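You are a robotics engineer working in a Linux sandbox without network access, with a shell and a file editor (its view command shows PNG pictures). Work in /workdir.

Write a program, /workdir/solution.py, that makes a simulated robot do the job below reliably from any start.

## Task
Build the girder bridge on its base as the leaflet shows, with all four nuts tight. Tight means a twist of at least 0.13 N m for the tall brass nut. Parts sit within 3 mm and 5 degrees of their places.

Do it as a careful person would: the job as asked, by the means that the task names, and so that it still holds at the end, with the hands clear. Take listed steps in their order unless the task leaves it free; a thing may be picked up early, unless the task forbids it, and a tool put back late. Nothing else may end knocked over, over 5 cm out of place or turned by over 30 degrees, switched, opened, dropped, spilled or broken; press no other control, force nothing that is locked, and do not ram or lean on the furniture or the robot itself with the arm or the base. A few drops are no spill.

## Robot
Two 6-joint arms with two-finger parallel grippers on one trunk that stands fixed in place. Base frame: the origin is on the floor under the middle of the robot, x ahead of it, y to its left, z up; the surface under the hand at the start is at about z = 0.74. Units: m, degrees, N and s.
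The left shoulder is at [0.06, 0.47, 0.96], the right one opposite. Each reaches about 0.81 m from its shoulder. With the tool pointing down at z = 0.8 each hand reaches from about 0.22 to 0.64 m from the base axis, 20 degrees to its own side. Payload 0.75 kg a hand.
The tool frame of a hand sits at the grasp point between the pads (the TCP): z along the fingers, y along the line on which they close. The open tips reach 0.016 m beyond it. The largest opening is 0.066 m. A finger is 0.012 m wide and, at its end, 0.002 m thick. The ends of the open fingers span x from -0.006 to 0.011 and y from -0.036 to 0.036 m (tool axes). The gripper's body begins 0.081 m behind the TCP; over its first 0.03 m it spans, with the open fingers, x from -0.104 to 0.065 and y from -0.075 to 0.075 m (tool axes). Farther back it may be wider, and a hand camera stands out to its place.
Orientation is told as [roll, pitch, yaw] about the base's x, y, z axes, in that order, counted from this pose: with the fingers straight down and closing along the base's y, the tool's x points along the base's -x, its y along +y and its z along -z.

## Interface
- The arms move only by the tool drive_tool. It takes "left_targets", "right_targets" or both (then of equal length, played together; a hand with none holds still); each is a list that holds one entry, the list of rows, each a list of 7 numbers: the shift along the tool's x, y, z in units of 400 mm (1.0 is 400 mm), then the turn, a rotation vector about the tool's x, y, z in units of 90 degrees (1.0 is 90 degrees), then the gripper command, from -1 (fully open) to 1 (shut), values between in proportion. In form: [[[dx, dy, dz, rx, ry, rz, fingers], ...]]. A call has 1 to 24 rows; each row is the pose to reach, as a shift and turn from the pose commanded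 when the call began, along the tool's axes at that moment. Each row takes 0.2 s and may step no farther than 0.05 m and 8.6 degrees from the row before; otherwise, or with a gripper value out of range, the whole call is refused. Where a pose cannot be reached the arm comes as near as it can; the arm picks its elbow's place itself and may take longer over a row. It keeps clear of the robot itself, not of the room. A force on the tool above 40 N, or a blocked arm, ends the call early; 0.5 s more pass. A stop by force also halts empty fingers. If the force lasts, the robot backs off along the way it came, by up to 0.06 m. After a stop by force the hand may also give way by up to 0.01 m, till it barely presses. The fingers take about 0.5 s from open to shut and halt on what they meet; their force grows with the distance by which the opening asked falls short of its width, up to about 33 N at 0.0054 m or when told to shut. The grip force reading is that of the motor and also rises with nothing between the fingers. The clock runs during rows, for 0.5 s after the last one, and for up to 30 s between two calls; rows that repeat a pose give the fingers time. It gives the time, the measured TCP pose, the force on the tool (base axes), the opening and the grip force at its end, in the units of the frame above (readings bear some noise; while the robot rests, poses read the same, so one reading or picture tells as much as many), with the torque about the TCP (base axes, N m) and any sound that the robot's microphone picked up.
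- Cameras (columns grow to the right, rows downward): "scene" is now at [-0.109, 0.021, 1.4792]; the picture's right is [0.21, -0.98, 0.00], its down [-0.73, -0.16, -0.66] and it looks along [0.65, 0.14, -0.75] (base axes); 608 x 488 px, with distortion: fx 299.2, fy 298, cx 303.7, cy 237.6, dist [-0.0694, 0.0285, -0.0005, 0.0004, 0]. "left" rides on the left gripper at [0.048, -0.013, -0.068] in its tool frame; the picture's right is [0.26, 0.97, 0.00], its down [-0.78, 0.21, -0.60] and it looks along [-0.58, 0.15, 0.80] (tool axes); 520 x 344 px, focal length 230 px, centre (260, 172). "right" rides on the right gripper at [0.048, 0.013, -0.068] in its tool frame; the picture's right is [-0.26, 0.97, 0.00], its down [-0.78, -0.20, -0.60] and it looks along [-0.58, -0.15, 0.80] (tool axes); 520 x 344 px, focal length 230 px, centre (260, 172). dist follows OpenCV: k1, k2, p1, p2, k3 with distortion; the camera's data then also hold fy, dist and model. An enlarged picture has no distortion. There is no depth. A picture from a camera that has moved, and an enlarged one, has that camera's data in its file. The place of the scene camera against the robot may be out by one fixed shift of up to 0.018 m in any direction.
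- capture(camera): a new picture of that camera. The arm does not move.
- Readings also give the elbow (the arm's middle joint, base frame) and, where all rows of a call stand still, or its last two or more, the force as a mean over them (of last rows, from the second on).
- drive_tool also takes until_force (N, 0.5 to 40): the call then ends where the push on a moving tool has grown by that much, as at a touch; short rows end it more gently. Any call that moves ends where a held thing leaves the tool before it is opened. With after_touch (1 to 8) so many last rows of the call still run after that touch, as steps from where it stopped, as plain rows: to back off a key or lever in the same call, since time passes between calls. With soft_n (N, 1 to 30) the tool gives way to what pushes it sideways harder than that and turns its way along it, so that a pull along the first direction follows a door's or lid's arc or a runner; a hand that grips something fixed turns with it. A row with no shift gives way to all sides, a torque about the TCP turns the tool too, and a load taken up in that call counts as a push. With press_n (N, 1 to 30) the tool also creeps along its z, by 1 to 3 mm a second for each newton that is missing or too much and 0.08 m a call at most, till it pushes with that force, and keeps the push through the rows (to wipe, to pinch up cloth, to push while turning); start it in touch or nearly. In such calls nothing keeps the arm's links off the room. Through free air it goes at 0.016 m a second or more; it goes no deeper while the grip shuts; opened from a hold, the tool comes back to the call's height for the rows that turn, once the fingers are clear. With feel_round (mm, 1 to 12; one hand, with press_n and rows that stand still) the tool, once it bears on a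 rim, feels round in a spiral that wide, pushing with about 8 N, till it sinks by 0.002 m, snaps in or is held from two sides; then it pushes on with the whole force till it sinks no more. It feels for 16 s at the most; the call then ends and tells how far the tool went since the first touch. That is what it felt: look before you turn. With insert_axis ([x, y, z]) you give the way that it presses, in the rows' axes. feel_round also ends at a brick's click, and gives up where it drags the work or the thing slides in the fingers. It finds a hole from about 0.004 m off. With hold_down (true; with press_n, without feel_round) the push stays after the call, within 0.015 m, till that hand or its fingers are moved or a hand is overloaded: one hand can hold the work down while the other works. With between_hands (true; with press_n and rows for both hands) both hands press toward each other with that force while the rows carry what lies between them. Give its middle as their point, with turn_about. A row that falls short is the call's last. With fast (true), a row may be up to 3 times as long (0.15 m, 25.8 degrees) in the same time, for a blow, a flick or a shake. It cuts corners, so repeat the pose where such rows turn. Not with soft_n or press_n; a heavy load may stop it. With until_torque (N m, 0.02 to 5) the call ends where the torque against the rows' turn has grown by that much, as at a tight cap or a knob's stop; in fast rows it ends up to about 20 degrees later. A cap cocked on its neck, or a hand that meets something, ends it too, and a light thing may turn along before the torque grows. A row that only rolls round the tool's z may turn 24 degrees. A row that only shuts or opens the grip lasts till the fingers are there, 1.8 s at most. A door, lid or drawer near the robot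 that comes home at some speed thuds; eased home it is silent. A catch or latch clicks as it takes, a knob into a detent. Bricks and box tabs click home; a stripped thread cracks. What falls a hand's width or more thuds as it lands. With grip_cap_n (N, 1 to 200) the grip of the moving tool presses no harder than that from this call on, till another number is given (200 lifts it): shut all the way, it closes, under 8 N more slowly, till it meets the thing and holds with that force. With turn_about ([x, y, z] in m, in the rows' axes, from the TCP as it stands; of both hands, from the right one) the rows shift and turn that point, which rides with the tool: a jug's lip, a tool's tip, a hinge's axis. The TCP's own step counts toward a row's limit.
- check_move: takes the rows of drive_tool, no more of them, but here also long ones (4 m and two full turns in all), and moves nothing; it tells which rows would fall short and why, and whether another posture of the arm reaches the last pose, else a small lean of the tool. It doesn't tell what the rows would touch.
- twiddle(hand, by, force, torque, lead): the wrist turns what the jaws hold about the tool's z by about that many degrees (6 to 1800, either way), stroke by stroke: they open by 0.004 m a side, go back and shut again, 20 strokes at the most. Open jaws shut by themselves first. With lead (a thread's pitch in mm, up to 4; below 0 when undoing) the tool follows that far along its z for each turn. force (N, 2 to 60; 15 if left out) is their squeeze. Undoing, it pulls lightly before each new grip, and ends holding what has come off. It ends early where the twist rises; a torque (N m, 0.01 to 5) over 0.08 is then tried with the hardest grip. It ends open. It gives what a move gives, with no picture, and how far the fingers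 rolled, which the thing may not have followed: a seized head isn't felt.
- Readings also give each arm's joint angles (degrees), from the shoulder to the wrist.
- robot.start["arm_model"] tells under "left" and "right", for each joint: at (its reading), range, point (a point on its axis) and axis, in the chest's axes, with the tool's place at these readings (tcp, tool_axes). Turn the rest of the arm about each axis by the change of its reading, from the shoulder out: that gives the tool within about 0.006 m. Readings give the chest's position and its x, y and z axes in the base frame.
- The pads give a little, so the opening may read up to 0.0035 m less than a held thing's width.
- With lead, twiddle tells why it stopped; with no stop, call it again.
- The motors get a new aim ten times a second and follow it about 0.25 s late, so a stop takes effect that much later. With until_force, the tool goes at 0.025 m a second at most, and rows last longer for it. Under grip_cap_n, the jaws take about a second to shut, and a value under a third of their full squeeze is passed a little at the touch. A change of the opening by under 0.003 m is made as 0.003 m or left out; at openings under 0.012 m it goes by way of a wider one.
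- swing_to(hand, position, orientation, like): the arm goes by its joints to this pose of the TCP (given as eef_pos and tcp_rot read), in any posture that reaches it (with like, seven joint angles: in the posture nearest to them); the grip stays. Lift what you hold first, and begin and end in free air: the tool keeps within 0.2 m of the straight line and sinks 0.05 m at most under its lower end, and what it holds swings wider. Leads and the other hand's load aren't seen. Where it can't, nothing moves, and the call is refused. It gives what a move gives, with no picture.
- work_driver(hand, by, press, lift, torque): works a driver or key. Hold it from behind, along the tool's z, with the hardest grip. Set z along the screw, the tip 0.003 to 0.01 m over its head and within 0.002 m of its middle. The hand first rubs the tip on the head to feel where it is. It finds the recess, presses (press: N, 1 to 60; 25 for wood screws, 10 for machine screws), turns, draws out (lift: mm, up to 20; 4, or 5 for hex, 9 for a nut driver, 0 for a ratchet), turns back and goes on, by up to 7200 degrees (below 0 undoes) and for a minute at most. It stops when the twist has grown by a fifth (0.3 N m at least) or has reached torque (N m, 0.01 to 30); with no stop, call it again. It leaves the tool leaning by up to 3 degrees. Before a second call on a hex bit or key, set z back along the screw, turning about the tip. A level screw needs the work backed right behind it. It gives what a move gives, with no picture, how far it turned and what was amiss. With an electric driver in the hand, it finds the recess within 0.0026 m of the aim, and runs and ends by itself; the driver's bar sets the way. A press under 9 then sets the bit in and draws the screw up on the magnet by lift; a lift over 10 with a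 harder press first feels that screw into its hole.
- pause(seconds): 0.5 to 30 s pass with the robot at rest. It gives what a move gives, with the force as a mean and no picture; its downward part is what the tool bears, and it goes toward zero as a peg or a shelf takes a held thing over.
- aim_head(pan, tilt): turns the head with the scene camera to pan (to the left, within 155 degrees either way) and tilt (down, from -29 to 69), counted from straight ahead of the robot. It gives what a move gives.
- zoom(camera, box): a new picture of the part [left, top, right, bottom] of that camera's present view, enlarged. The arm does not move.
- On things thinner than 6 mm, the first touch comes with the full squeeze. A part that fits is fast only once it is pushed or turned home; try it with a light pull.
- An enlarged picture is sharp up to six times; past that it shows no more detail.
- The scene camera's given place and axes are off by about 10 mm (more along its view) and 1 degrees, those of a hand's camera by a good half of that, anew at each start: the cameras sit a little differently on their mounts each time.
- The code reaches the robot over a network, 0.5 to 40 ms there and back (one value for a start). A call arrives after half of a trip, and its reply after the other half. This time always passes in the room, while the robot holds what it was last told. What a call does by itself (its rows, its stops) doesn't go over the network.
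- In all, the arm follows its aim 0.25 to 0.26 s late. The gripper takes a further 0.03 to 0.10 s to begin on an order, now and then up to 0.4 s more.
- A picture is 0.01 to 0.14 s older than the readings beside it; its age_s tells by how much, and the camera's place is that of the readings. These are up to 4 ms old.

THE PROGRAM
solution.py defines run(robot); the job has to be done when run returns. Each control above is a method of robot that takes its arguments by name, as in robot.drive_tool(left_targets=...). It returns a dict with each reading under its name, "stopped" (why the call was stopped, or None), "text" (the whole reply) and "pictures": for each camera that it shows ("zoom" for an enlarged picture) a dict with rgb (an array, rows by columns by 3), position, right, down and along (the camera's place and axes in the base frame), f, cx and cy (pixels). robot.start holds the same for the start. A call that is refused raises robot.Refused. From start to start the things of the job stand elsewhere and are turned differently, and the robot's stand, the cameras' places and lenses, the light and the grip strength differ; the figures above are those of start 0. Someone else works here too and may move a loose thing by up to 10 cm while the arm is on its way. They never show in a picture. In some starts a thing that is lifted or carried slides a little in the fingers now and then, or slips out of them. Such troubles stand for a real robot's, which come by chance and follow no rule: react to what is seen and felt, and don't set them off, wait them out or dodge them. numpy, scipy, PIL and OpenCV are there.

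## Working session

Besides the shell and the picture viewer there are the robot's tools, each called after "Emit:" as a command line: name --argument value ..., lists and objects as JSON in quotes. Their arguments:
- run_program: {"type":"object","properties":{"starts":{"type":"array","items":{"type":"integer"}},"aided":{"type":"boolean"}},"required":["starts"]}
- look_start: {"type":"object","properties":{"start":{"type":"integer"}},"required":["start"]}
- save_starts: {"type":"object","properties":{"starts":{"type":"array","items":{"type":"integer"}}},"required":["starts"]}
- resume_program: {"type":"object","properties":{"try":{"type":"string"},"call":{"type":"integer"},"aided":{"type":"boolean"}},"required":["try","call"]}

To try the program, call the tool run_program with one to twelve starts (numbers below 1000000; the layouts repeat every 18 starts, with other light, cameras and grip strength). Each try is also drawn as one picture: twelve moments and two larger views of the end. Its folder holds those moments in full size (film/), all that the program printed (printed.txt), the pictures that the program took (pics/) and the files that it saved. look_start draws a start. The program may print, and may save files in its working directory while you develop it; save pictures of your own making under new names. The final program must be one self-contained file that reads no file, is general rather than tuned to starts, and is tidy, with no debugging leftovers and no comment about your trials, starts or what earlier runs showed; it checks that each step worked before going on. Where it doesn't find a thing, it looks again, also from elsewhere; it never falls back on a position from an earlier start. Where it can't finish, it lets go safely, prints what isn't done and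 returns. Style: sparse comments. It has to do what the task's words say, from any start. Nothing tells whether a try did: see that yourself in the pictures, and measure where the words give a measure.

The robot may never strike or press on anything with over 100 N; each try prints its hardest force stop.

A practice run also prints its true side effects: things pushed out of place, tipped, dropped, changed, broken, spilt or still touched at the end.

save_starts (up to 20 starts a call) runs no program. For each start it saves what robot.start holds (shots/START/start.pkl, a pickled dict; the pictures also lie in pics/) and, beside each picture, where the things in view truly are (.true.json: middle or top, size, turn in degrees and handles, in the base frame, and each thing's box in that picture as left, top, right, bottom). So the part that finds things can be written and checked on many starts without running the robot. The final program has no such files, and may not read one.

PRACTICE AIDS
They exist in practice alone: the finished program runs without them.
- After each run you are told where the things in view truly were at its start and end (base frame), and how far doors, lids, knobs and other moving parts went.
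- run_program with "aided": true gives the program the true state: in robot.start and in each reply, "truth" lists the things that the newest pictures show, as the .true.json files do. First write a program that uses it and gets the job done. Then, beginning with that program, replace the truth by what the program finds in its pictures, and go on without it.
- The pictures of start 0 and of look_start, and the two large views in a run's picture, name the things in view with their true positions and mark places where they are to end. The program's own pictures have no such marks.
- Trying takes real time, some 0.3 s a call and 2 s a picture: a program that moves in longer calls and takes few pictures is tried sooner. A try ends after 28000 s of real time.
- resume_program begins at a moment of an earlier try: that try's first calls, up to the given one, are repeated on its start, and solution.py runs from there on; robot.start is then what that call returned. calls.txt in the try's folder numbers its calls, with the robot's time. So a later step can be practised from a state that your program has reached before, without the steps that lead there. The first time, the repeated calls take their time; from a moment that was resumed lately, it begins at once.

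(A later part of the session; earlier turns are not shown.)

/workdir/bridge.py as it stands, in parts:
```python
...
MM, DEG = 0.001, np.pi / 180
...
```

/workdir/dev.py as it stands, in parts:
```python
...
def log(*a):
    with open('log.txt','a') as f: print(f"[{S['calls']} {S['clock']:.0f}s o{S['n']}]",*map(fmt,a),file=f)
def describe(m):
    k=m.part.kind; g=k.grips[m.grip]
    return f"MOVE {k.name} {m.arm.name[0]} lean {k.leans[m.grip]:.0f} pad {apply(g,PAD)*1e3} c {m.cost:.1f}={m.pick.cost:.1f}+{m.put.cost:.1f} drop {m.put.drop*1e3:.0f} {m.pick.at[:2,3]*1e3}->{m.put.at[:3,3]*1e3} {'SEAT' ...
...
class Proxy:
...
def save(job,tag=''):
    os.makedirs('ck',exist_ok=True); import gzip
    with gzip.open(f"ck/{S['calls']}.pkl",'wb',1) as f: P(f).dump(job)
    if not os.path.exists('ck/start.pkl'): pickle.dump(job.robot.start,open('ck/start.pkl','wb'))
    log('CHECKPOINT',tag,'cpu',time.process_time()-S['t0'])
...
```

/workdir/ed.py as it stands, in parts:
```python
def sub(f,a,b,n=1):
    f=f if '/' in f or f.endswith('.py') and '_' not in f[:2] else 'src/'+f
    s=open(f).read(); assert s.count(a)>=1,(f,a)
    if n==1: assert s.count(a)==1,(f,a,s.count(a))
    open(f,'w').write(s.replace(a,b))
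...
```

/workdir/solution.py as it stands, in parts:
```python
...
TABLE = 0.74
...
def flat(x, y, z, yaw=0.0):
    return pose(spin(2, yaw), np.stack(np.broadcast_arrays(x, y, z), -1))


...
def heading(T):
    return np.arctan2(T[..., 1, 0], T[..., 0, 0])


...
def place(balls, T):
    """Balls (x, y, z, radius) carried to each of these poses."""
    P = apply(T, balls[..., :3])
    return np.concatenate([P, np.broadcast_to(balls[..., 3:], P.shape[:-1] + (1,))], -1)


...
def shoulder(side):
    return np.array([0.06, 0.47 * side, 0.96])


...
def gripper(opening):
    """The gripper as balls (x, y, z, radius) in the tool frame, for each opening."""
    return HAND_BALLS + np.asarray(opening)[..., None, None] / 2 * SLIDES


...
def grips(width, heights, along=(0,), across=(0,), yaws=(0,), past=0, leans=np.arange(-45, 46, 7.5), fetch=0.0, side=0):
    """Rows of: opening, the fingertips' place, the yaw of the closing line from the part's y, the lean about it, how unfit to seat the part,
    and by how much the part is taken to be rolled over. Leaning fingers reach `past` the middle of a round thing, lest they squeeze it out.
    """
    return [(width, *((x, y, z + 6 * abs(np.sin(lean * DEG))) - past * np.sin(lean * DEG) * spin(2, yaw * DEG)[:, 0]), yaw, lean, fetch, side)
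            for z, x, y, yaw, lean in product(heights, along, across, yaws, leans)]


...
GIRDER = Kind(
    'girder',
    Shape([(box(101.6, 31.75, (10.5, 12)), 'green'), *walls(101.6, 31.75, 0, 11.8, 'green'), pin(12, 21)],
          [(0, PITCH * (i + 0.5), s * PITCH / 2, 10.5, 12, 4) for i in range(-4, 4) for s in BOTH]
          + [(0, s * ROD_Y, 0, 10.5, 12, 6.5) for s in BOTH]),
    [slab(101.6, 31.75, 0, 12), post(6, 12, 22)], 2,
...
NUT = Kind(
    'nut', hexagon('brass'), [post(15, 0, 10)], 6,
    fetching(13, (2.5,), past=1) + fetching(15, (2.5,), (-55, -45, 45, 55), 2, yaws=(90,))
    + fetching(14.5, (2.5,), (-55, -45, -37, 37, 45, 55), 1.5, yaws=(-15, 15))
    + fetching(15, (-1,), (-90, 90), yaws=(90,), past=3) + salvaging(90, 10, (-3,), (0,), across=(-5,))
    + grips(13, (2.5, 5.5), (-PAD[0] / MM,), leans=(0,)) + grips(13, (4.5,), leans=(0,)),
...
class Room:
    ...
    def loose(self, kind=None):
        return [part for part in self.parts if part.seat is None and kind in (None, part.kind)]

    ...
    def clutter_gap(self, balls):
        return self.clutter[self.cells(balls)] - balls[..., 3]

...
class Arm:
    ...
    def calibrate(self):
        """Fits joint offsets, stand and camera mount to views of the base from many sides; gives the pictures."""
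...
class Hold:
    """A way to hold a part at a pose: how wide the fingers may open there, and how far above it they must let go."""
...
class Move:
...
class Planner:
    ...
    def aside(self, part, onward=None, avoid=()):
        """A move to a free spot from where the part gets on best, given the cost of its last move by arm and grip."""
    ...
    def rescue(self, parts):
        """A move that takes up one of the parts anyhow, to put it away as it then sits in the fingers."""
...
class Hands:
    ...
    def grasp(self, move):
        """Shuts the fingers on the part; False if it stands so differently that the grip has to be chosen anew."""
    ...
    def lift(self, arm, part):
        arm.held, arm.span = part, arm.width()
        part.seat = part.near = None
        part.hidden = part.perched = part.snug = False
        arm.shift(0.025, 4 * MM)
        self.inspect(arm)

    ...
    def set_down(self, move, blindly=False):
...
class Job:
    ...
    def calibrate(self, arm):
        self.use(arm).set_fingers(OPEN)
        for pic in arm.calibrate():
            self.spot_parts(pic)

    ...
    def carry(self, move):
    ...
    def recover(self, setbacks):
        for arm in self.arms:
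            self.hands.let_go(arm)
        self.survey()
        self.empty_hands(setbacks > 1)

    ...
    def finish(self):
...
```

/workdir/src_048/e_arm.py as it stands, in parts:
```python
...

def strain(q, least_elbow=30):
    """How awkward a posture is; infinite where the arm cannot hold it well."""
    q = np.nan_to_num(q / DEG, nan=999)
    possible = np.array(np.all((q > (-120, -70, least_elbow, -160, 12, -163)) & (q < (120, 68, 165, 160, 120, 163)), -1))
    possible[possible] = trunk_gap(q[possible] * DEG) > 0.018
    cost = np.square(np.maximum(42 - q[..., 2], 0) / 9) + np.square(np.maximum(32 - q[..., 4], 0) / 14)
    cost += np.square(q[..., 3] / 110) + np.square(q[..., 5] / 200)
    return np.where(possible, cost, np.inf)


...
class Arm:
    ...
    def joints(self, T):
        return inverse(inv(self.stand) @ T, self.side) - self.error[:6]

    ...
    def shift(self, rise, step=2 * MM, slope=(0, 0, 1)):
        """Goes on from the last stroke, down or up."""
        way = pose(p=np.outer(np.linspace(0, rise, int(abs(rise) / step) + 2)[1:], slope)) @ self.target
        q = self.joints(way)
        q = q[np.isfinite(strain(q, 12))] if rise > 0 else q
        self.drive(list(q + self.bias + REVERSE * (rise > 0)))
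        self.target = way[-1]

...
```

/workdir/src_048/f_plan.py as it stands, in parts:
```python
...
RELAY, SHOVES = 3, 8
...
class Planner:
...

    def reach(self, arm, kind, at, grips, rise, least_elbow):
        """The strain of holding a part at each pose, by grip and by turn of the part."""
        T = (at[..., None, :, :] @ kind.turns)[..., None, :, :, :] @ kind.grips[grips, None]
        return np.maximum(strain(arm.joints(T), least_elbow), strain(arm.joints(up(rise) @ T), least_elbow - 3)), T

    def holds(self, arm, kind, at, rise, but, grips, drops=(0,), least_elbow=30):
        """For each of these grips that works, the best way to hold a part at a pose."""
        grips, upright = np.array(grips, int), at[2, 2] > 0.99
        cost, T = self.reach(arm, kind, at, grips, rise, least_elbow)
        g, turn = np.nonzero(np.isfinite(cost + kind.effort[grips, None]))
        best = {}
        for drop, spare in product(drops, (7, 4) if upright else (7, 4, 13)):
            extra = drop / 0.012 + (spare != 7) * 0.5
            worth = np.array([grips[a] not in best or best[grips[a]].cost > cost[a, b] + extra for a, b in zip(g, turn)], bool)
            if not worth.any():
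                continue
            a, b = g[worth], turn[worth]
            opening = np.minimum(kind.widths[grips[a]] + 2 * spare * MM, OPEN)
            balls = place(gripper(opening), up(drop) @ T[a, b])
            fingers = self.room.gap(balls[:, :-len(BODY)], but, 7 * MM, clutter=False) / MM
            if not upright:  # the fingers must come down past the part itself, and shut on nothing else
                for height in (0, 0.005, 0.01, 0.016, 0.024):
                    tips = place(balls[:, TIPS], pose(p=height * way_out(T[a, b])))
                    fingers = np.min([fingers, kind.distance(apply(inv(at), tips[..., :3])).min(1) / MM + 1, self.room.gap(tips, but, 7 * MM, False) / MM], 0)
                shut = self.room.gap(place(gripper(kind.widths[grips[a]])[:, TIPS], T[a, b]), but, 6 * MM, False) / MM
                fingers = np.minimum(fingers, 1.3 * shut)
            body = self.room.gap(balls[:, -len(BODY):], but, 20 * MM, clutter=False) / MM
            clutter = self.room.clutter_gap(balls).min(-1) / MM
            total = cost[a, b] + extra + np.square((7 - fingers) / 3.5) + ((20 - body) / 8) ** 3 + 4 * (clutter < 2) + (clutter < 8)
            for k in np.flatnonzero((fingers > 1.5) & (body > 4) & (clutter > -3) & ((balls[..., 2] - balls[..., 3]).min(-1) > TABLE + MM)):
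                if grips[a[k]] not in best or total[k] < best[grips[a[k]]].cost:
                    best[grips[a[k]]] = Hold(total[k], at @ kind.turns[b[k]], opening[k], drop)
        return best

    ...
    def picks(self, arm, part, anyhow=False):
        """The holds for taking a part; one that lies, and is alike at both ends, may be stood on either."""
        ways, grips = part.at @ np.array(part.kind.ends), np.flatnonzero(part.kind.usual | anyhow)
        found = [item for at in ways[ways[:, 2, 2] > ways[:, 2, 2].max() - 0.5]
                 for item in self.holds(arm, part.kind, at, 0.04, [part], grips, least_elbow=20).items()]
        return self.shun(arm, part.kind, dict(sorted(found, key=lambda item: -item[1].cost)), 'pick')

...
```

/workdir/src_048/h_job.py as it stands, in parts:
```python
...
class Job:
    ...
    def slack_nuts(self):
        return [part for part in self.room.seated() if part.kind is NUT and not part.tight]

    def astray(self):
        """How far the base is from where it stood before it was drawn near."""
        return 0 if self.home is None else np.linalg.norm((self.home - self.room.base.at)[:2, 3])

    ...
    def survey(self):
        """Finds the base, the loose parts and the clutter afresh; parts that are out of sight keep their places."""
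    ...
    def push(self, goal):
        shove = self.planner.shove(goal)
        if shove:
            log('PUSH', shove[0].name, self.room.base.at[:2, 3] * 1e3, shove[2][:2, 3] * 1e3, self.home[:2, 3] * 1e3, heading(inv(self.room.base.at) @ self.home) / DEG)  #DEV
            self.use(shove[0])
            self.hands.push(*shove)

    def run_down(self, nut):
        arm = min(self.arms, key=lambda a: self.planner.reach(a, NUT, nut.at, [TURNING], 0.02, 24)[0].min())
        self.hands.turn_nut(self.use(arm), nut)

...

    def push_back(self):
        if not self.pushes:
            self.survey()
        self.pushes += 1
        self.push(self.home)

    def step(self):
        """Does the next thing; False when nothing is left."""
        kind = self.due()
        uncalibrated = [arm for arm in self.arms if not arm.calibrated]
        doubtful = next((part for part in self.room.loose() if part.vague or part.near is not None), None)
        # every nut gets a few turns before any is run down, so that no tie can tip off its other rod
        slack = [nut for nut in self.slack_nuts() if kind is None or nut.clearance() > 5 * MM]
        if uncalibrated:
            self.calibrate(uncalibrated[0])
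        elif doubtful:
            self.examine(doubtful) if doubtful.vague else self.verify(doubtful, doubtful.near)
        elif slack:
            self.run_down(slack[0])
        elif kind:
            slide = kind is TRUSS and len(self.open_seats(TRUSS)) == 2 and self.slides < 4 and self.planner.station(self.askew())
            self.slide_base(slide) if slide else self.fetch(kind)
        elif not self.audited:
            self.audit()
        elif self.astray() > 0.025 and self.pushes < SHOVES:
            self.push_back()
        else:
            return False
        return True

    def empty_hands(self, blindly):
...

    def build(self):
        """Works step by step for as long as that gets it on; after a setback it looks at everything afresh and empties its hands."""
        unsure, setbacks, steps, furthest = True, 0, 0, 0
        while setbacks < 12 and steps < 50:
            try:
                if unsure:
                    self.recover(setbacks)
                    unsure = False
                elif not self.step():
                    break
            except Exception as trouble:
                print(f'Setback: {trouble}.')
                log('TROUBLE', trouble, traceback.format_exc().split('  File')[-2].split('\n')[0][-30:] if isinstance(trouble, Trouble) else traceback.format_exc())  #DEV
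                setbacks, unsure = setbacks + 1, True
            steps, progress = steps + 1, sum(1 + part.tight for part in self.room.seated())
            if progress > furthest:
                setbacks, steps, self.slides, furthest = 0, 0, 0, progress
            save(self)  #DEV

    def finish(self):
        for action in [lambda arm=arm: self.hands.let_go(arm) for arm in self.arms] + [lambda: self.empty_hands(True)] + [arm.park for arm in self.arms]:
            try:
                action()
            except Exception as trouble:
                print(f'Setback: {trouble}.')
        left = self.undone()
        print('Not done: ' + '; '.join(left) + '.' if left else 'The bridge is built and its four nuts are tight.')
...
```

```bash
cd /workdir && (REAL=047 timeout 500 python t33.py 73 77 80 88 > v/before.txt 2>&1; cat v/before.txt | cut -c1-330) && python - <<'E'
from ed import *
sub('src/e_arm.py','''def strain(q, least_elbow=30):
    """How awkward a posture is; infinite where the arm cannot hold it well."""
    q = np.nan_to_num(q / DEG, nan=999)
    possible = np.array(np.all((q > (-120, -70, least_elbow, -160, 12, -163)) & (q < (120, 68, 165, 160, 120, 163)), -1))
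''','''def strain(q, least_elbow=30, stretch=False):
    """How awkward a posture is; infinite where the arm cannot hold it well. At a stretch, shoulder and wrist may go to their limits."""
    q = np.nan_to_num(q / DEG, nan=999)
    most_shoulder, least_wrist = (69.9, 7) if stretch else (68, 12)
    possible = np.array(np.all((q > (-120, -70, least_elbow, -160, least_wrist, -163)) & (q < (120, most_shoulder, 165, 160, 120, 163)), -1))
''')
sub('src/e_arm.py','''    cost += np.square(q[..., 3] / 110) + np.square(q[..., 5] / 200)
''','''    cost += np.square(q[..., 3] / 110) + np.square(q[..., 5] / 200) + 4 * np.maximum(q[..., 1] - 68, 0) + np.maximum(12 - q[..., 4], 0)
''')
sub('src/e_arm.py','q = q[np.isfinite(strain(q, 12))] if rise > 0 else q','q = q[np.isfinite(strain(q, 12, stretch=True))] if rise > 0 else q')
sub('src/f_plan.py','def reach(self, arm, kind, at, grips, rise, least_elbow):','def reach(self, arm, kind, at, grips, rise, least_elbow, stretch=False):')
sub('src/f_plan.py','np.maximum(strain(arm.joints(T), least_elbow), strain','np.maximum(strain(arm.joints(T), least_elbow, stretch), strain')
sub('src/f_plan.py','drops=(0,), least_elbow=30):','drops=(0,), least_elbow=30, stretch=False):')
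sub('src/f_plan.py','cost, T = self.reach(arm, kind, at, grips, rise, least_elbow)','cost, T = self.reach(arm, kind, at, grips, rise, least_elbow, stretch)')
sub('src/f_plan.py','grips, least_elbow=20).items()]','grips, least_elbow=20, stretch=anyhow).items()]')

sub('src/h_job.py','''    def push_back(self):
        if not self.pushes:
            self.survey()
        self.pushes += 1
        self.push(self.home)
''','''    def tighten(self):
        """Gives a slack nut a stroke; False when there is none."""
        slack = self.slack_nuts()
        if slack:
            self.run_down(slack[0])
        return bool(slack)

    def push_back(self):
        """Gives the base a push toward where it stood; False when it gets no more."""
        if self.astray() <= 0.025 or self.pushes >= SHOVES:
            return False
        if not self.pushes:
            self.survey()
        self.pushes += 1
        self.push(self.home)
        return True
''')
sub('src/h_job.py','''        elif self.astray() > 0.025 and self.pushes < SHOVES:
            self.push_back()
        else:
            return False
        return True
''','''        else:
            return self.push_back()
        return True
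''')
sub('src/h_job.py','''    def build(self):
        """Works step by step for as long as that gets it on; after a setback it looks at everything afresh and empties its hands."""
''','''    def work(self, step):
        """Takes steps while they get it on, and tells whether it got through; after a setback it looks afresh and empties its hands."""
''')
sub('src/h_job.py','''                elif not self.step():
                    break
''','''                elif not step():
                    return True
''')
sub('src/h_job.py','''            save(self)  #DEV
''','''            save(self)  #DEV
        return False

    def build(self):
        """Builds the bridge; if it cannot be completed, the nuts that are on still get tightened and the base goes back."""
        if not self.work(self.step):
            self.work(self.tighten)
            self.work(self.push_back)
''')
E
./build.sh; sed -n 80,120p dev.py; cat drop.py; cat seg.sh
```

```text
73 [ 534 -123] pil-22 pil-38 pi~l-15 pir-30 pi~l-15 pir-30 gil-45 gi~l-15 gir-15 der-15 DRAGd(-120,90) trr0 trr-15 til0 til-8 til38 ti~l38 tir30 nur0 nur0 nu~r0 nul0 nu~r-30 nul0 PUSH(70,6) PUSH(6,-70) PUSH(35,3) PUSH(3,-35) 13s
77 [550 -28] pil-8 pir-22 pil-30 nu~r-15 DRAGp(0,-35) pir-45 gil-22 gi~l0 gir-22 der-15 DRAGd(-90,60) trr-8 trl-22 til0 til-8 til30 ti~l-15 tir8 nur0 nur0 nu~r0 nul0 nu~r0 nul0 PUSH(70,0) PUSH(0,-20) 18s
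80 [513 -20] pil-8 pil-30 pil-45 DRAGp(0,-35) pi~l-45 pir-15 gil-22 gi~l30 gir-15 der-22 DRAGd(-90,50) trr-8 trr-22 til0 til-8 til30 ti~l-22 tir-22 nur0 nur0 nu~r-37 nul0 nu~r-37 nul0 PUSH(70,-0) 14s
88 [563  24] pil-8 pil-30 pil-45 pi~l0 pir38 gil-15 gi~l-45 gir-45(10) del38(6) tr~l0 tr~l0 DRAGd(-170,20) trl0 trl-8 til0 til0 til0 til15 nur0 nu~l-45 nul0 nu~r-30 nur0 nu~r-30 nu~l-30 nul0 PUSH(69,-14) PUSH(70,-7) PUSH(35,0) 19s
        def persistent_load(s,p): return robot if p=='robot' else KINDS[p]
    robot.start=pickle.load(open(f'/workdir/runs/{run}/ck/start.pkl','rb')); S['calls']=call
    return U(gzip.open(f'/workdir/runs/{run}/ck/{call}.pkl')).load()
def wake(job):
    r=job.robot.pause(seconds=0.5)
    for a in job.arms:
        p=a.parked; a.note(r); a.adrift=True; a.aim=a.q; a.parked=p and abs(r[a.name+'_eef_pos'][1])>0.4
bridge.save=save; bridge.traceback=traceback
import fcntl,ctypes,gc
_survey=Job.survey
def survey(s):
    with open('/tmp/survey.lock','w') as f:
        try: _survey(s)
        finally: gc.collect(); ctypes.CDLL('libc.so.6').malloc_trim(0)
Job.survey=survey
_step=Job.step
def step(s):
    ctypes.CDLL('libc.so.6').malloc_trim(0); return _step(s)
Job.step=step

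Part.snug=False
Part.tightenings=0
import sys; sys.path.insert(0,'/workdir')
from dropper import *
D['plan']={('nut',START%4):1} if START%3 else {('tie',START%4):1}
run=play
#!/bin/bash
# seg.sh RUN FROM TO [regex]
awk -v a=$2 -v b=$3 '{ if (match($0,/^\[[0-9]+ /)) n=substr($0,2,RLENGTH-2)+0; if (n>=a && n<=b) print }' /workdir/runs/$1/log.txt | grep -E "${4:-.}" | sed -E 's/ +/ /g' | cut -c1-${W:-170}
```

```bash
cd /workdir && head -12 dropper.py | cut -c1-200; cat > far.py <<'E'
import sys; sys.path.insert(0,'/workdir')
from dev import *
def target(job,arm,part,q2,turn):
    k=part.kind; best=None
    picks=job.planner.picks(arm,part)
    for g,pick in picks.items():
        if k.leans[g]!=-55 or (k is NUT and k.widths[g]>0.0135) or (k is GIRDER and k.widths[g]>0.01): continue
        for az in np.arange(0,50,2.)*DEG*-arm.side:
            for r in np.arange(0.70,0.80,0.001):
                z=k.grips[g][:3,2]
                at=flat(*(shoulder(arm.side)[:2]+r*np.array([np.cos(az),np.sin(az)])),TABLE,az+turn*DEG-np.arctan2(z[1],z[0]))
                q=arm.joints(at@k.grips[g])
                if q[1]>q2*DEG: break
            balls=place(gripper(pick.opening),at@k.grips[g])
            gap=min(job.room.gap(balls,[part]),job.room.clutter_gap(balls).min(),0.03)
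            if at[1,3]>job.room.base.at[1,3]-0.27 and np.isfinite(q).all() and (best is None or gap-0.001*pick.cost>best[0]): best=gap-0.001*pick.cost,Move(arm,part,g,pick,Hold(0,at,pick.opening,0)),q
    return best
def run(robot):
    job=Job(Proxy(robot)); job.survey(); arm=job.arms[1]; job.calibrate(arm); save(job)
    for kind,q2,turn in ((NUT,68.8,0),(NUT,69.5,6),(NUT,69.6,0),(NUT,69.9,-6)):
        try:
            for _ in range(3):
                _,m,q=max(filter(None,(target(job,arm,p,q2,turn) for p in job.room.loose(kind))),key=lambda t:t[0])
                log('TEST',describe(m),(q/DEG).tolist())
                if job.hands.grasp(m): break
            job.hands.lift(arm,m.part); job.hands.set_down(m)
        except Exception as e:
            log('PUT TROUBLE',traceback.format_exc()[-300:]); job.recover(0)
        job.survey(); save(job)
        for _ in range(5):
            part=max(job.room.loose(kind),key=lambda p:np.linalg.norm(p.at[:2,3]-shoulder(-1)[:2]))
            r=np.linalg.norm(part.at[:2,3]-shoulder(-1)[:2]); log('FAR',r*1e3,'usual picks',len(job.planner.picks(arm,part)))
            if r<0.715: break
            try:
                m=job.planner.rescue([part])
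                if not m: log('NO RESCUE'); break
                log(' q',np.round(arm.joints(m.pick.at@kind.grips[m.grip])/DEG,1).tolist()); job.carry(m)
            except Exception as e:
                log('PICK TROUBLE',traceback.format_exc()[-300:]); job.recover(0)
    job.finish()
E
cp far.py solution.py
```

```text
import sys; sys.path.insert(0,'/workdir')
from dev import *
import re
START=int(re.search(r'start(\d+)',os.getcwd()).group(1)) if 'start' in os.getcwd() else 0
rng=np.random.default_rng(START); D=dict(armed=False,plan={},count={})
_approach,_drive=Hands.approach,Arm.drive
def approach(s,move):
    n=move.part.kind.name; key=(n,sum(p.kind.name==n for p in s.room.seated()))
    D['armed']=D['plan'].pop(key,False)
    return _approach(s,move)
def drive(s,rows,opening=None):
    if D['armed'] and s.held and len(rows)>3:
```

Emit:
run_program --starts '[16,10]'

```text
start 16: the program ran to its end; ended at 249 s after 195 calls; force stops 0; side effects: none; picture: runs/051_start16/film.png
truly, at the start (base frame, m): bridge base middle [0.578, 0.025, 0.798], turned -90.0 degrees; cream pier middle [0.545, 0.403, 0.758], turned -104.0 degrees; cream pier middle [0.472, 0.42, 0.758], turned -112.0 degrees; cream pier middle [0.68, 0.337, 0.758], turned 21.0 degrees; cream pier middle [0.339, 0.164, 0.758], turned 21.0 degrees; green cross girder middle [0.602, 0.247, 0.75], turned -42.0 degrees; green cross girder middle [0.764, 0.313, 0.75], turned -126.0 degrees; blue bridge deck middle [0.459, 0.105, 0.746], turned -96.0 degrees; red side truss middle [0.393, 0.017, 0.77], turned -92.0 degrees; red side truss middle [0.344, -0.002, 0.77], turned -85.0 degrees; yellow top tie middle [0.347, 0.248, 0.746], turned 81.0 degrees; yellow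 top tie middle [0.414, 0.323, 0.746], turned -104.0 degrees; yellow top tie middle [0.501, 0.358, 0.746], turned 4.0 degrees; yellow top tie middle [0.526, 0.236, 0.746], turned -87.0 degrees; tall brass nut middle [0.635, -0.172, 0.745], turned -145.0 degrees; tall brass nut middle [0.679, -0.261, 0.745], turned -5.0 degrees
truly, at the end (base frame, m): bridge base middle [0.578, 0.025, 0.798], turned -90.0 degrees; cream pier middle [0.545, 0.403, 0.758], turned -104.0 degrees; cream pier middle [0.472, 0.42, 0.758], turned -112.0 degrees; cream pier middle [0.68, 0.337, 0.758], turned 21.0 degrees; cream pier middle [0.339, 0.164, 0.758], turned 21.0 degrees; green cross girder middle [0.602, 0.247, 0.75], turned -42.0 degrees; green cross girder middle [0.764, 0.313, 0.75], turned -126.0 degrees; blue bridge deck middle [0.459, 0.105, 0.746], turned -96.0 degrees; red side truss middle [0.393, 0.017, 0.77], turned -92.0 degrees; red side truss middle [0.344, -0.002, 0.77], turned -85.0 degrees; yellow top tie middle [0.347, 0.248, 0.746], turned 81.0 degrees; yellow top tie middle [0.414, 0.323, 0.746], turned -104.0 degrees; yellow top tie middle [0.501, 0.358, 0.746], turned 4.0 degrees; yellow top tie middle [0.526, 0.236, 0.746], turned -87.0 degrees; tall brass nut middle [0.484, -0.126, 0.745], turned 106.0 degrees; cross screwdriver middle [0.463, 0.47, 0.755], turned 0.0 degrees
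Not done: 4 pier(s) not in place; 2 girder(s) not in place; 1 deck(s) not in place; 2 truss(s) not in place; 4 tie(s) not in place; 4 nut(s) not in place.

start 10: the program ran to its end; ended at 124 s after 159 calls; force stops 0; side effects: none; picture: runs/051_start10/film.png
truly, at the start (base frame, m): bridge base middle [0.564, 0.068, 0.798], turned -90.0 degrees; cream pier middle [0.475, 0.398, 0.758], turned 22.0 degrees; cream pier middle [0.659, 0.269, 0.758], turned -59.0 degrees; cream pier middle [0.607, 0.345, 0.758], turned 18.0 degrees; cream pier middle [0.431, 0.333, 0.758], turned -2.0 degrees; green cross girder middle [0.77, 0.315, 0.75], turned 149.0 degrees; green cross girder middle [0.434, 0.234, 0.75], turned -163.0 degrees; blue bridge deck middle [0.463, 0.025, 0.746], turned -90.0 degrees; red side truss middle [0.388, -0.029, 0.77], turned -91.0 degrees; red side truss middle [0.321, 0.065, 0.77], turned 81.0 degrees; yellow top tie middle [0.356, 0.315, 0.746], turned -90.0 degrees; yellow top tie middle [0.315, 0.303, 0.746], turned -82.0 degrees; yellow top tie middle [0.373, 0.414, 0.746], turned -16.0 degrees; yellow top tie middle [0.534, 0.311, 0.746], turned -77.0 degrees; tall brass nut middle [0.67, 0.131, 0.745], turned -53.0 degrees; tall brass nut middle [0.643, -0.098, 0.745], turned -61.0 degrees
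truly, at the end (base frame, m): bridge base middle [0.564, 0.068, 0.798], turned -90.0 degrees; cream pier middle [0.475, 0.398, 0.758], turned 22.0 degrees; cream pier middle [0.659, 0.269, 0.758], turned -59.0 degrees; cream pier middle [0.607, 0.345, 0.758], turned 18.0 degrees; cream pier middle [0.431, 0.333, 0.758], turned -2.0 degrees; green cross girder middle [0.77, 0.315, 0.75], turned 149.0 degrees; green cross girder middle [0.434, 0.234, 0.75], turned -163.0 degrees; blue bridge deck middle [0.463, 0.025, 0.746], turned -90.0 degrees; red side truss middle [0.388, -0.029, 0.77], turned -91.0 degrees; red side truss middle [0.321, 0.065, 0.77], turned 81.0 degrees; yellow top tie middle [0.356, 0.315, 0.746], turned -90.0 degrees; yellow top tie middle [0.315, 0.303, 0.746], turned -82.0 degrees; yellow top tie middle [0.373, 0.414, 0.746], turned -16.0 degrees; yellow top tie middle [0.534, 0.311, 0.746], turned -77.0 degrees; tall brass nut middle [0.67, 0.131, 0.745], turned -53.0 degrees; tall brass nut middle [0.539, -0.148, 0.745], turned 106.0 degrees
Not done: 4 pier(s) not in place; 2 girder(s) not in place; 1 deck(s) not in place; 2 truss(s) not in place; 4 tie(s) not in place; 4 nut(s) not in place.
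```

```bash
cd /workdir && cp solution_048.py solution.py; W=200 ./seg.sh 051_start16 30 999; echo; W=200 ./seg.sh 051_start10 30 999 'TEST|FAR|TROUBLE|Error|RESCUE|!!'
```

```text
[41 51s o10] calibrated [-0.1, 0.1, 0.3, 3.8, 1.4, -2.4] [ 3.3 -3.9 2.7 0.1 0. -0.3] [ 0.3 2.8 2.7 -0.1 0.6 -0.1] missing [0, 0, 0, 0, 0, 0]
[41 51s o10] CHECKPOINT cpu 6.00
[41 51s o10] TEST MOVE nut r lean -55 pad [0.8 0. 7.4] c 11.0=3.2+0.0 drop 0 [ 673.6 -252. ]->[ 737.9 -168.2 740. ] [24.881898576177758, 68.84918568181428, 48.94582610833171, -7.549434612968766, 5.457
[45 64s o13] locate nut 0.00 [0. 0. 0. 0. 0. 0.]
[45 64s o13] PUT TROUBLE arm, part, (10, 7, 5, 3, 2, 1) if attempt == 0 else (5, 3, 2, 1))
 ~~~~~~~~~~~^^^^^^^^^^^^^^^^^^^^^^^^^^^^^^^^^^^^^^^^^^^^^^^^^^^^^^^^^^^^^^^^^^
 File "/workdir/bridge.py", line 1772, in locate
 raise Trouble(f'the {kind.name} is not where it was')
bridge.Trouble: the nut is not where it was
[54 69s o13] unmoved nut 0.83 [ 0. -0. -0.]
[54 69s o13] found nut 1.76 [ 724.2 -188.4 740. ] 1.00
[54 69s o13] survey [568.4 32.1] -89.16 missing [0, 0, 0, 0, 0, 0]
[62 69s o13] unmoved nut 0.83 [ 0. -0. -0.]
[62 69s o13] survey [568.4 32.1] -89.16 missing [0, 0, 0, 0, 0, 0]
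[62 69s o13] CHECKPOINT cpu 11.92
[62 69s o13] FAR 721.40 usual picks 6
[62 69s o13] q [19.9, 67.2, 47.2, 27.6, 23.6, 140.2]
[62 69s o13] MOVE nut r lean 45 pad [-0.7 0. 6.7] c 8.4=0.9+0.9 drop 0 [ 724.2 -188.4]->[ 724.2 -188.4 740. ] 
[65 83s o16] locate nut 0.98 [ -0.6 -1.6 0. -0. 0. -12.1]
[65 83s o16] FAR 720.27 usual picks 5
[65 83s o16] q [19.2, 68.0, 44.8, 30.0, 26.8, -44.1]
[65 83s o16] MOVE nut r lean -45 pad [0. 0. 6.7] c 9.3=0.4+0.4 drop 0 [ 723.6 -190. ]->[ 723.6 -190. 740. ] 
[69 95s o19] locate nut 1.00 [ 0.4 0.1 -0.4 0. 0. 0.4]
[69 95s o19] align 6.77 [10. 3.6 2. 0.1 1.1 0.3] 47.38
[71 98s o20] locate nut 1.00 [-0.2 -0.1 -0.1 0. 0.1 -0. ]
[71 98s o20] align 3.30 [ 1.7 3.3 2.2 -0.4 0.1 -0.1] 45.09
[73 101s o21] locate nut 0.91 [ 0.2 0.1 0.2 -0. 0. -0.3]
[73 101s o21] align 1.29 [ 0.2 -1.3 -0.2 -0.3 -0. -0. ] 44.98
[75 104s o21] down False [ 0.1 -1.2 -0.1 -0.2 -0.1 -0. ] [ 0.7 -1. -0. ]
[76 105s o21] width 12.10 14.50 29.90
[79 107s o38] inspect 16 0.77 68.50 [-2.1 0.2 1.9 -2.7 0.9 -2.2] hand [-0.5 0.5 0.5 -0. -0. 0. ] 12.10
[79 107s o38] put away [ 505. -140. 740.] 1.00 3.00
[84 118s o39] inspect 0 0.95 76.00 [ 0.3 0.1 -0.5 -0.4 -0.2 -0.4] hand [0. 0. 0. 0. 0. 0.] 12.10
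[85 120s o39] set down 0.46 [-1.1 -1.4 0.6 -0.6 0.1 0.8]
[88 122s o42] locate nut 1.00 [-0.7 0.4 0.7 -0. 0. 0.3]
[88 122s o42] FAR 644.98 usual picks 16
[88 122s o42] TEST MOVE nut r lean -55 pad [0.8 0. 7.4] c 11.3=3.5+0.0 drop 0 [ 502.6 -140. ]->[ 739.7 -167.4 740. ] [23.04242489698287, 69.69735683491135, 47.12643152369722, 32.93090307986878, 8.5960
[91 128s o45] locate nut 1.00 [ 0.3 -0.1 -0.2 -0. 0. -0.2]
[91 128s o45] align 4.16 [ 4.8 -3.9 1.6 0.4 0.5 -0.9] 66.61
[93 131s o46] locate nut 1.00 [-0.3 -0.2 -0.1 -0.1 0.1 -0.7]
[93 131s o46] align 0.53 [-0.4 -0.3 0.2 -0.5 -0. -0.3] 66.05
[94 133s o46] down False [ 0.7 -1.1 1.8 -0.4 -0. -0.5] [ 0.1 -1.7 -1.6]
[95 134s o46] width 12.10 13.00 30.10
[98 136s o63] inspect 16 0.97 50.50 [-0.8 -0.3 3.1 0.1 6.2 0.7] hand [0. 0. 0. 0. 0. 0.] 12.10
[103 151s o80] inspect 16 0.93 66.50 [-0.3 -0. -0.2 1.2 -7.2 -1.1] hand [ 0.8 0.6 0.1 -0. 0. -0. ] 12.10
[103 151s o80] PUT TROUBLE ~~~~~~~~~~~~~~~^^^
 File "/workdir/bridge.py", line 1923, in set_down
 arm.stroke(up(0.01) @ goal @ inv(arm.grip))
 ~~~~~~~~~~^^^^^^^^^^^^^^^^^^^^^^^^^^^^^^^^^
 File "/workdir/bridge.py", line 1173, in stroke
 raise Trouble('a pose is out of reach')
bridge.Trouble: a pose is out of reach
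[112 156s o80] unmoved nut 0.83 [ 0. -0. -0.]
[112 156s o80] survey [568.4 32.1] -89.16 missing [0, 0, 0, 0, 0, 0]
[112 156s o80] put away [ 610. -200. 740.] 1.00 4.00
[116 165s o81] inspect 0 0.83 47.50 [ 0.1 0.1 -0.3 -1.2 2. 0. ] hand [ 0.7 -0.1 -1.5 -0. -0. 0. ] 12.10
[119 168s o98] inspect 16 0.88 60.00 [ 0.4 -0.1 0.1 -0.4 5.4 2. ] hand [ 0.3 -0.3 -1.6 -0. -0. 0. ] 12.10
[122 172s o115] inspect 16 1.00 86.00 [ 0.2 0.3 -1.9 0.7 -6.7 -1.9] hand [-0. 0. 0. -0. 0. -0.] 12.10
[125 175s o132] inspect 16 0.87 55.50 [ 0.2 -0.3 1.6 -0.4 6.8 1.9] hand [ 0.2 -0.3 -1.3 -0. -0. 0. ] 12.10
[126 177s o132] set down 0.28 [-0.1 -0.4 1. 1.8 6.9 -0.8]
[129 180s o135] locate nut 1.00 [-0.2 -2.3 0.7 0. -0. 0. ]
[138 184s o135] unmoved nut 0.83 [ 0. -0. -0.]
[138 184s o135] survey [568.4 32.1] -89.16 missing [0, 0, 0, 0, 0, 0]
[138 184s o135] CHECKPOINT cpu 22.54
[138 184s o135] FAR 644.98 usual picks 16
[138 184s o135] TEST MOVE nut r lean -55 pad [0.8 0. 7.4] c 9.0=1.2+0.0 drop 0 [ 610.1 -202.4]->[ 740.6 -167. 740. ] [24.879385110813484, 69.67498218440846, 47.18179461851328, -7.080562204566048, 6.39
[141 194s o138] locate nut 1.00 [-0.3 1.1 -0.8 0. 0.1 0. ]
[141 194s o138] align 6.96 [ 8.1 3.7 -1.5 -0.2 0.5 0.7] 67.04
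[143 196s o139] locate nut 1.00 [ 0.2 0.3 0.1 -0. 0. -0. ]
[143 196s o139] align 1.18 [ 1.1 1. 1.5 -0. 0.4 0.1] 65.69
[145 199s o139] down False [0.6 1.6 1.2 0. 0.5 0.1] [-1.5 0.9 -1.1]
[146 200s o139] width 12.10 13.00 30.10
[149 202s o140] inspect 0 0.91 54.50 [-0.5 0.3 0.9 -0.8 2.7 -0.6] hand [-0.7 -0.5 0.2 -0. -0. 0. ] 12.10
[154 212s o141] inspect 0 0.96 58.50 [ 0.2 0.1 -0.6 0. -2. 0.1] hand [0. 0. 0. 0. 0. 0.] 12.10
[157 215s o142] inspect 0 0.98 57.50 [-0.1 -0.1 0.2 0.1 0.1 -0. ] hand [0. 0. 0. 0. 0. 0.] 12.10
[160 218s o159] inspect 16 0.96 60.00 [-0.1 0. 0. -0.1 -0.6 0. ] hand [0. 0. 0. 0. 0. 0.] 12.10
[161 221s o159] set down 0.43 [-0.9 3.2 0.4 -0.1 -0.2 0.3]
[164 223s o162] locate nut 1.00 [-0.8 -0.4 -0.3 -0.1 0.1 0. ]
[173 227s o162] unmoved nut 0.75 [-0.1 2.7 -0.1]
[173 227s o162] found nut 1.67 [ 737.3 -161.6 740. ] 1.00
[173 227s o162] survey [568.4 32.1] -89.16 missing [0, 0, 0, 0, 0, 0]
[173 227s o162] CHECKPOINT cpu 26.57
[173 227s o162] FAR 744.22 usual picks 0
[173 227s o162] NO RESCUE
[173 227s o162] TEST MOVE nut r lean -55 pad [0.8 0. 7.4] c 13.4=5.6+0.0 drop 0 [ 487.3 -211.8]->[ 760.1 -215.2 740. ] [22.70074436668921, 69.97343678366546, 46.53660046098006, -43.15601813166132, 9.4
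[177 239s o165] locate nut 0.50 [-1.3 0.5 -0.9 0. 0. 1.3]
[177 239s o165] PUT TROUBLE arm, part, (10, 7, 5, 3, 2, 1) if attempt == 0 else (5, 3, 2, 1))
 ~~~~~~~~~~~^^^^^^^^^^^^^^^^^^^^^^^^^^^^^^^^^^^^^^^^^^^^^^^^^^^^^^^^^^^^^^^^^^
 File "/workdir/bridge.py", line 1772, in locate
 raise Trouble(f'the {kind.name} is not where it was')
bridge.Trouble: the nut is not where it was
[187 245s o165] unmoved nut 0.83 [ 0. 0. -0.]
[187 245s o165] found nut 1.30 [674.4 146.1 746.5] 0.00
[187 245s o165] survey [568.4 32.1] -89.16 missing [0, 0, 0, 0, 0, 0]
[195 245s o165] unmoved nut 0.83 [ 0. -0. -0.]
[195 245s o165] unmoved nut 0.67 [-0. 0. -0.]
[195 245s o165] found nut 1.30 [674.4 146.1 746.5] 0.00
[195 245s o165] survey [568.4 32.1] -89.16 missing [0, 0, 0, 0, 0, 0]
[195 245s o165] CHECKPOINT cpu 32.34
[195 245s o165] FAR 870.08 usual picks 0
[195 245s o165] NO RESCUE

[46 53s o0] TEST MOVE nut r lean -55 pad [0.8 0. 7.4] c 14.7=6.9+0.0 drop 0 [652.6 -87. ]->[717.3 -90.5 740. ] [29.783486004089543, 68.87128162629338, 48.74228957885774, 2.6567412182144783, 5.99456310
[50 64s o3] TEST MOVE nut r lean -55 pad [0.8 0. 7.4] c 8.8=0.9+0.0 drop 0 [ 594.5 -210.3]->[ 730.2 -113.7 740. ] [27.723864180089166, 68.90939524485802, 48.66990386926469, 3.051228707855958, 6.035433
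[87 102s o14] FAR 870.62 usual picks 0
[87 102s o14] NO RESCUE
[87 102s o14] PUT TROUBLE l last):
ValueError: max() iterable argument is empty
[111 102s o14] FAR 870.62 usual picks 0
[111 102s o14] NO RESCUE
[111 102s o14] PUT TROUBLE l last):
ValueError: max() iterable argument is empty
[135 102s o14] FAR 870.62 usual picks 0
[135 102s o14] NO RESCUE
[135 102s o14] PUT TROUBLE l last):
ValueError: max() iterable argument is empty
[159 102s o14] FAR 870.62 usual picks 0
[159 102s o14] NO RESCUE
```

```bash
cd /workdir && cat > far2.py <<'E'
import sys; sys.path.insert(0,'/workdir')
from far import *
def farthest(job):
    return max((p for p in job.room.loose(NUT) if p.at[1,3]<-0.1),key=lambda p:np.linalg.norm(p.at[:2,3]-shoulder(-1)[:2]))
def bring(job,arm,least):
    for _ in range(6):
        part=farthest(job); r=np.linalg.norm(part.at[:2,3]-shoulder(-1)[:2]); log('FAR',r*1e3,part.at[:2,3]*1e3,heading(part.at)/DEG,'usual picks',len(job.planner.picks(arm,part)))
        if r<least: break
        try:
            m=job.planner.aside(part) or job.planner.rescue([part])
            if not m: log('NO RESCUE'); return False
            log(' q',np.round(arm.joints(m.pick.at@NUT.grips[m.grip])/DEG,1).tolist()); job.carry(m)
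        except Exception as e:
            log('PICK TROUBLE',traceback.format_exc()[-200:]); job.recover(0); save(job); least=0.7
    return True
def run(robot):
    job=Job(Proxy(robot)); job.survey(); arm=job.arms[1]; job.calibrate(arm); save(job)
    ok=bring(job,arm,0.62)
    for q2,turn in ((68.0,0),(68.5,-3),(68.8,0)):
        if not ok: break
        try:
            for _ in range(3):
                _,m,q=max(filter(None,(target(job,arm,p,q2,turn) for p in job.room.loose(NUT) if not p.vague)),key=lambda t:t[0])
                log('TEST',describe(m),np.round(q/DEG,1).tolist())
                if job.hands.grasp(m): break
            job.hands.lift(arm,m.part); job.hands.set_down(m)
        except Exception as e:
            log('PUT TROUBLE',traceback.format_exc()[-200:]); job.recover(0)
        job.survey(); save(job)
        ok=bring(job,arm,0.715)
    job.finish()
E
cp far2.py solution.py
```

```text
(no output)
```

Emit:
run_program --starts '[106,88]'

```text
start 106: the program ran to its end; ended at 155 s after 168 calls; force stops 0; side effects: none; picture: runs/052_start106/film.png
truly, at the start (base frame, m): bridge base middle [0.578, 0.025, 0.798], turned -90.0 degrees; cream pier middle [0.546, 0.403, 0.758], turned -104.0 degrees; cream pier middle [0.473, 0.42, 0.758], turned -112.0 degrees; cream pier middle [0.68, 0.337, 0.758], turned 21.0 degrees; cream pier middle [0.339, 0.164, 0.758], turned 21.0 degrees; green cross girder middle [0.602, 0.247, 0.75], turned -42.0 degrees; green cross girder middle [0.764, 0.313, 0.75], turned -126.0 degrees; blue bridge deck middle [0.459, 0.105, 0.746], turned -96.0 degrees; red side truss middle [0.393, 0.017, 0.77], turned -92.0 degrees; red side truss middle [0.344, -0.002, 0.77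], turned -85.0 degrees; yellow top tie middle [0.347, 0.248, 0.746], turned 81.0 degrees; yellow top tie middle [0.414, 0.323, 0.746], turned -104.0 degrees; yellow top tie middle [0.502, 0.358, 0.746], turned 4.0 degrees; yellow top tie middle [0.526, 0.236, 0.746], turned -88.0 degrees; tall brass nut middle [0.635, -0.173, 0.745], turned -145.0 degrees; tall brass nut middle [0.689, 0.134, 0.745], turned 158.0 degrees
truly, at the end (base frame, m): bridge base middle [0.578, 0.025, 0.798], turned -90.0 degrees; cream pier middle [0.546, 0.403, 0.758], turned -104.0 degrees; cream pier middle [0.473, 0.42, 0.758], turned -112.0 degrees; cream pier middle [0.68, 0.337, 0.758], turned 21.0 degrees; cream pier middle [0.339, 0.164, 0.758], turned 21.0 degrees; green cross girder middle [0.602, 0.247, 0.75], turned -42.0 degrees; green cross girder middle [0.764, 0.313, 0.75], turned -126.0 degrees; blue bridge deck middle [0.459, 0.105, 0.746], turned -96.0 degrees; red side truss middle [0.393, 0.017, 0.77], turned -92.0 degrees; red side truss middle [0.344, -0.002, 0.77], turned -85.0 degrees; yellow top tie middle [0.347, 0.248, 0.746], turned 81.0 degrees; yellow top tie middle [0.414, 0.323, 0.746], turned -104.0 degrees; yellow top tie middle [0.502, 0.358, 0.746], turned 4.0 degrees; yellow top tie middle [0.526, 0.236, 0.746], turned -88.0 degrees; tall brass nut middle [0.423, -0.09, 0.745], turned -104.0 degrees; tall brass nut middle [0.689, 0.134, 0.745], turned 158.0 degrees
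Not done: 4 pier(s) not in place; 2 girder(s) not in place; 1 deck(s) not in place; 2 truss(s) not in place; 4 tie(s) not in place; 4 nut(s) not in place.

start 88: the program crashed; ended at 273 s after 191 calls; force stops 0; side effects: bridge nut2 is still touched; picture: runs/052_start88/film.png
truly, at the start (base frame, m): bridge base middle [0.578, 0.025, 0.798], turned -90.0 degrees; cream pier middle [0.545, 0.403, 0.758], turned -104.0 degrees; cream pier middle [0.472, 0.42, 0.758], turned -112.0 degrees; cream pier middle [0.68, 0.337, 0.758], turned 21.0 degrees; cream pier middle [0.339, 0.164, 0.758], turned 21.0 degrees; green cross girder middle [0.602, 0.247, 0.75], turned -42.0 degrees; green cross girder middle [0.764, 0.313, 0.75], turned -126.0 degrees; blue bridge deck middle [0.459, 0.105, 0.746], turned -96.0 degrees; red side truss middle [0.393, 0.017, 0.77], turned -92.0 degrees; red side truss middle [0.344, -0.002, 0.77], turned -85.0 degrees; yellow top tie middle [0.347, 0.248, 0.746], turned 81.0 degrees; yellow top tie middle [0.414, 0.323, 0.746], turned -104.0 degrees; yellow top tie middle [0.501, 0.358, 0.746], turned 4.0 degrees; yellow top tie middle [0.526, 0.236, 0.746], turned -87.0 degrees; tall brass nut middle [0.635, -0.172, 0.745], turned -145.0 degrees; tall brass nut middle [0.689, 0.134, 0.745], turned 158.0 degrees
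truly, at the end (base frame, m): bridge base middle [0.578, 0.025, 0.798], turned -90.0 degrees; cream pier middle [0.545, 0.403, 0.758], turned -104.0 degrees; cream pier middle [0.472, 0.42, 0.758], turned -112.0 degrees; cream pier middle [0.68, 0.337, 0.758], turned 21.0 degrees; cream pier middle [0.339, 0.164, 0.758], turned 21.0 degrees; green cross girder middle [0.602, 0.247, 0.75], turned -42.0 degrees; green cross girder middle [0.764, 0.313, 0.75], turned -126.0 degrees; blue bridge deck middle [0.459, 0.105, 0.746], turned -96.0 degrees; red side truss middle [0.393, 0.017, 0.77], turned -92.0 degrees; red side truss middle [0.344, -0.002, 0.77], turned -85.0 degrees; yellow top tie middle [0.347, 0.248, 0.746], turned 81.0 degrees; yellow top tie middle [0.414, 0.323, 0.746], turned -104.0 degrees; yellow top tie middle [0.501, 0.358, 0.746], turned 4.0 degrees; yellow top tie middle [0.526, 0.236, 0.746], turned -87.0 degrees; tall brass nut middle [0.443, -0.118, 0.745], turned 14.0 degrees; tall brass nut middle [0.689, 0.134, 0.745], turned 158.0 degrees
Traceback (most recent call last):
  File "solution.py", line 12, in bring
    log(' q',np.round(arm.joints(m.pick.at@NUT.grips[m.grip])/DEG,1).tolist()); job.carry(m)
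                                                                                ~~~~~~~~~^^^
  File "/workdir/bridge.py", line 2254, in carry
    self.hands.set_down(self.planner.as_held(move))
                        ~~~~~~~~~~~~~~~~~~~~^^^^^^
  File "/workdir/bridge.py", line 1596, in as_held
    return self.put_away(arm)
           ~~~~~~~~~~~~~^^^^^
  File "/workdir/bridge.py", line 1583, in put_away
    raise Trouble(f'there is no free spot for the {arm.held.kind.name}')
bridge.Trouble: there is no free spot for the nut

During handling of the above exception, another exception occurred:

Traceback (most recent call last):
  File "solution.py", line 30, in run
    ok=bring(job,arm,0.715)
  File "solution.py", line 14, in bring
    log('PICK TROUBLE',traceback.format_exc()[-200:]); job.recover(0); save(job); least=0.7
                                                       ~~~~~~~~~~~^^^
  File "/workdir/bridge.py", line 2362, in recover
    self.empty_hands(setbacks > 1)
    ~~~~~~~~~~~~~~~~^^^^^^^^^^^^^^
  File "/workdir/bridge.py", line 2356, in empty_hands
    self.hands.set_down(self.planner.put_away(self.use(arm)), blindly)
                        ~~~~~~~~~~~~~~~~~~~~~^^^^^^^^^^^^^^^
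  File "/workdir/bridge.py", line 1583, in put_away
    raise Trouble(f'there is no free spot for the {arm.held.kind.name}')
bridge.Trouble: there is no free spot for the nut
```

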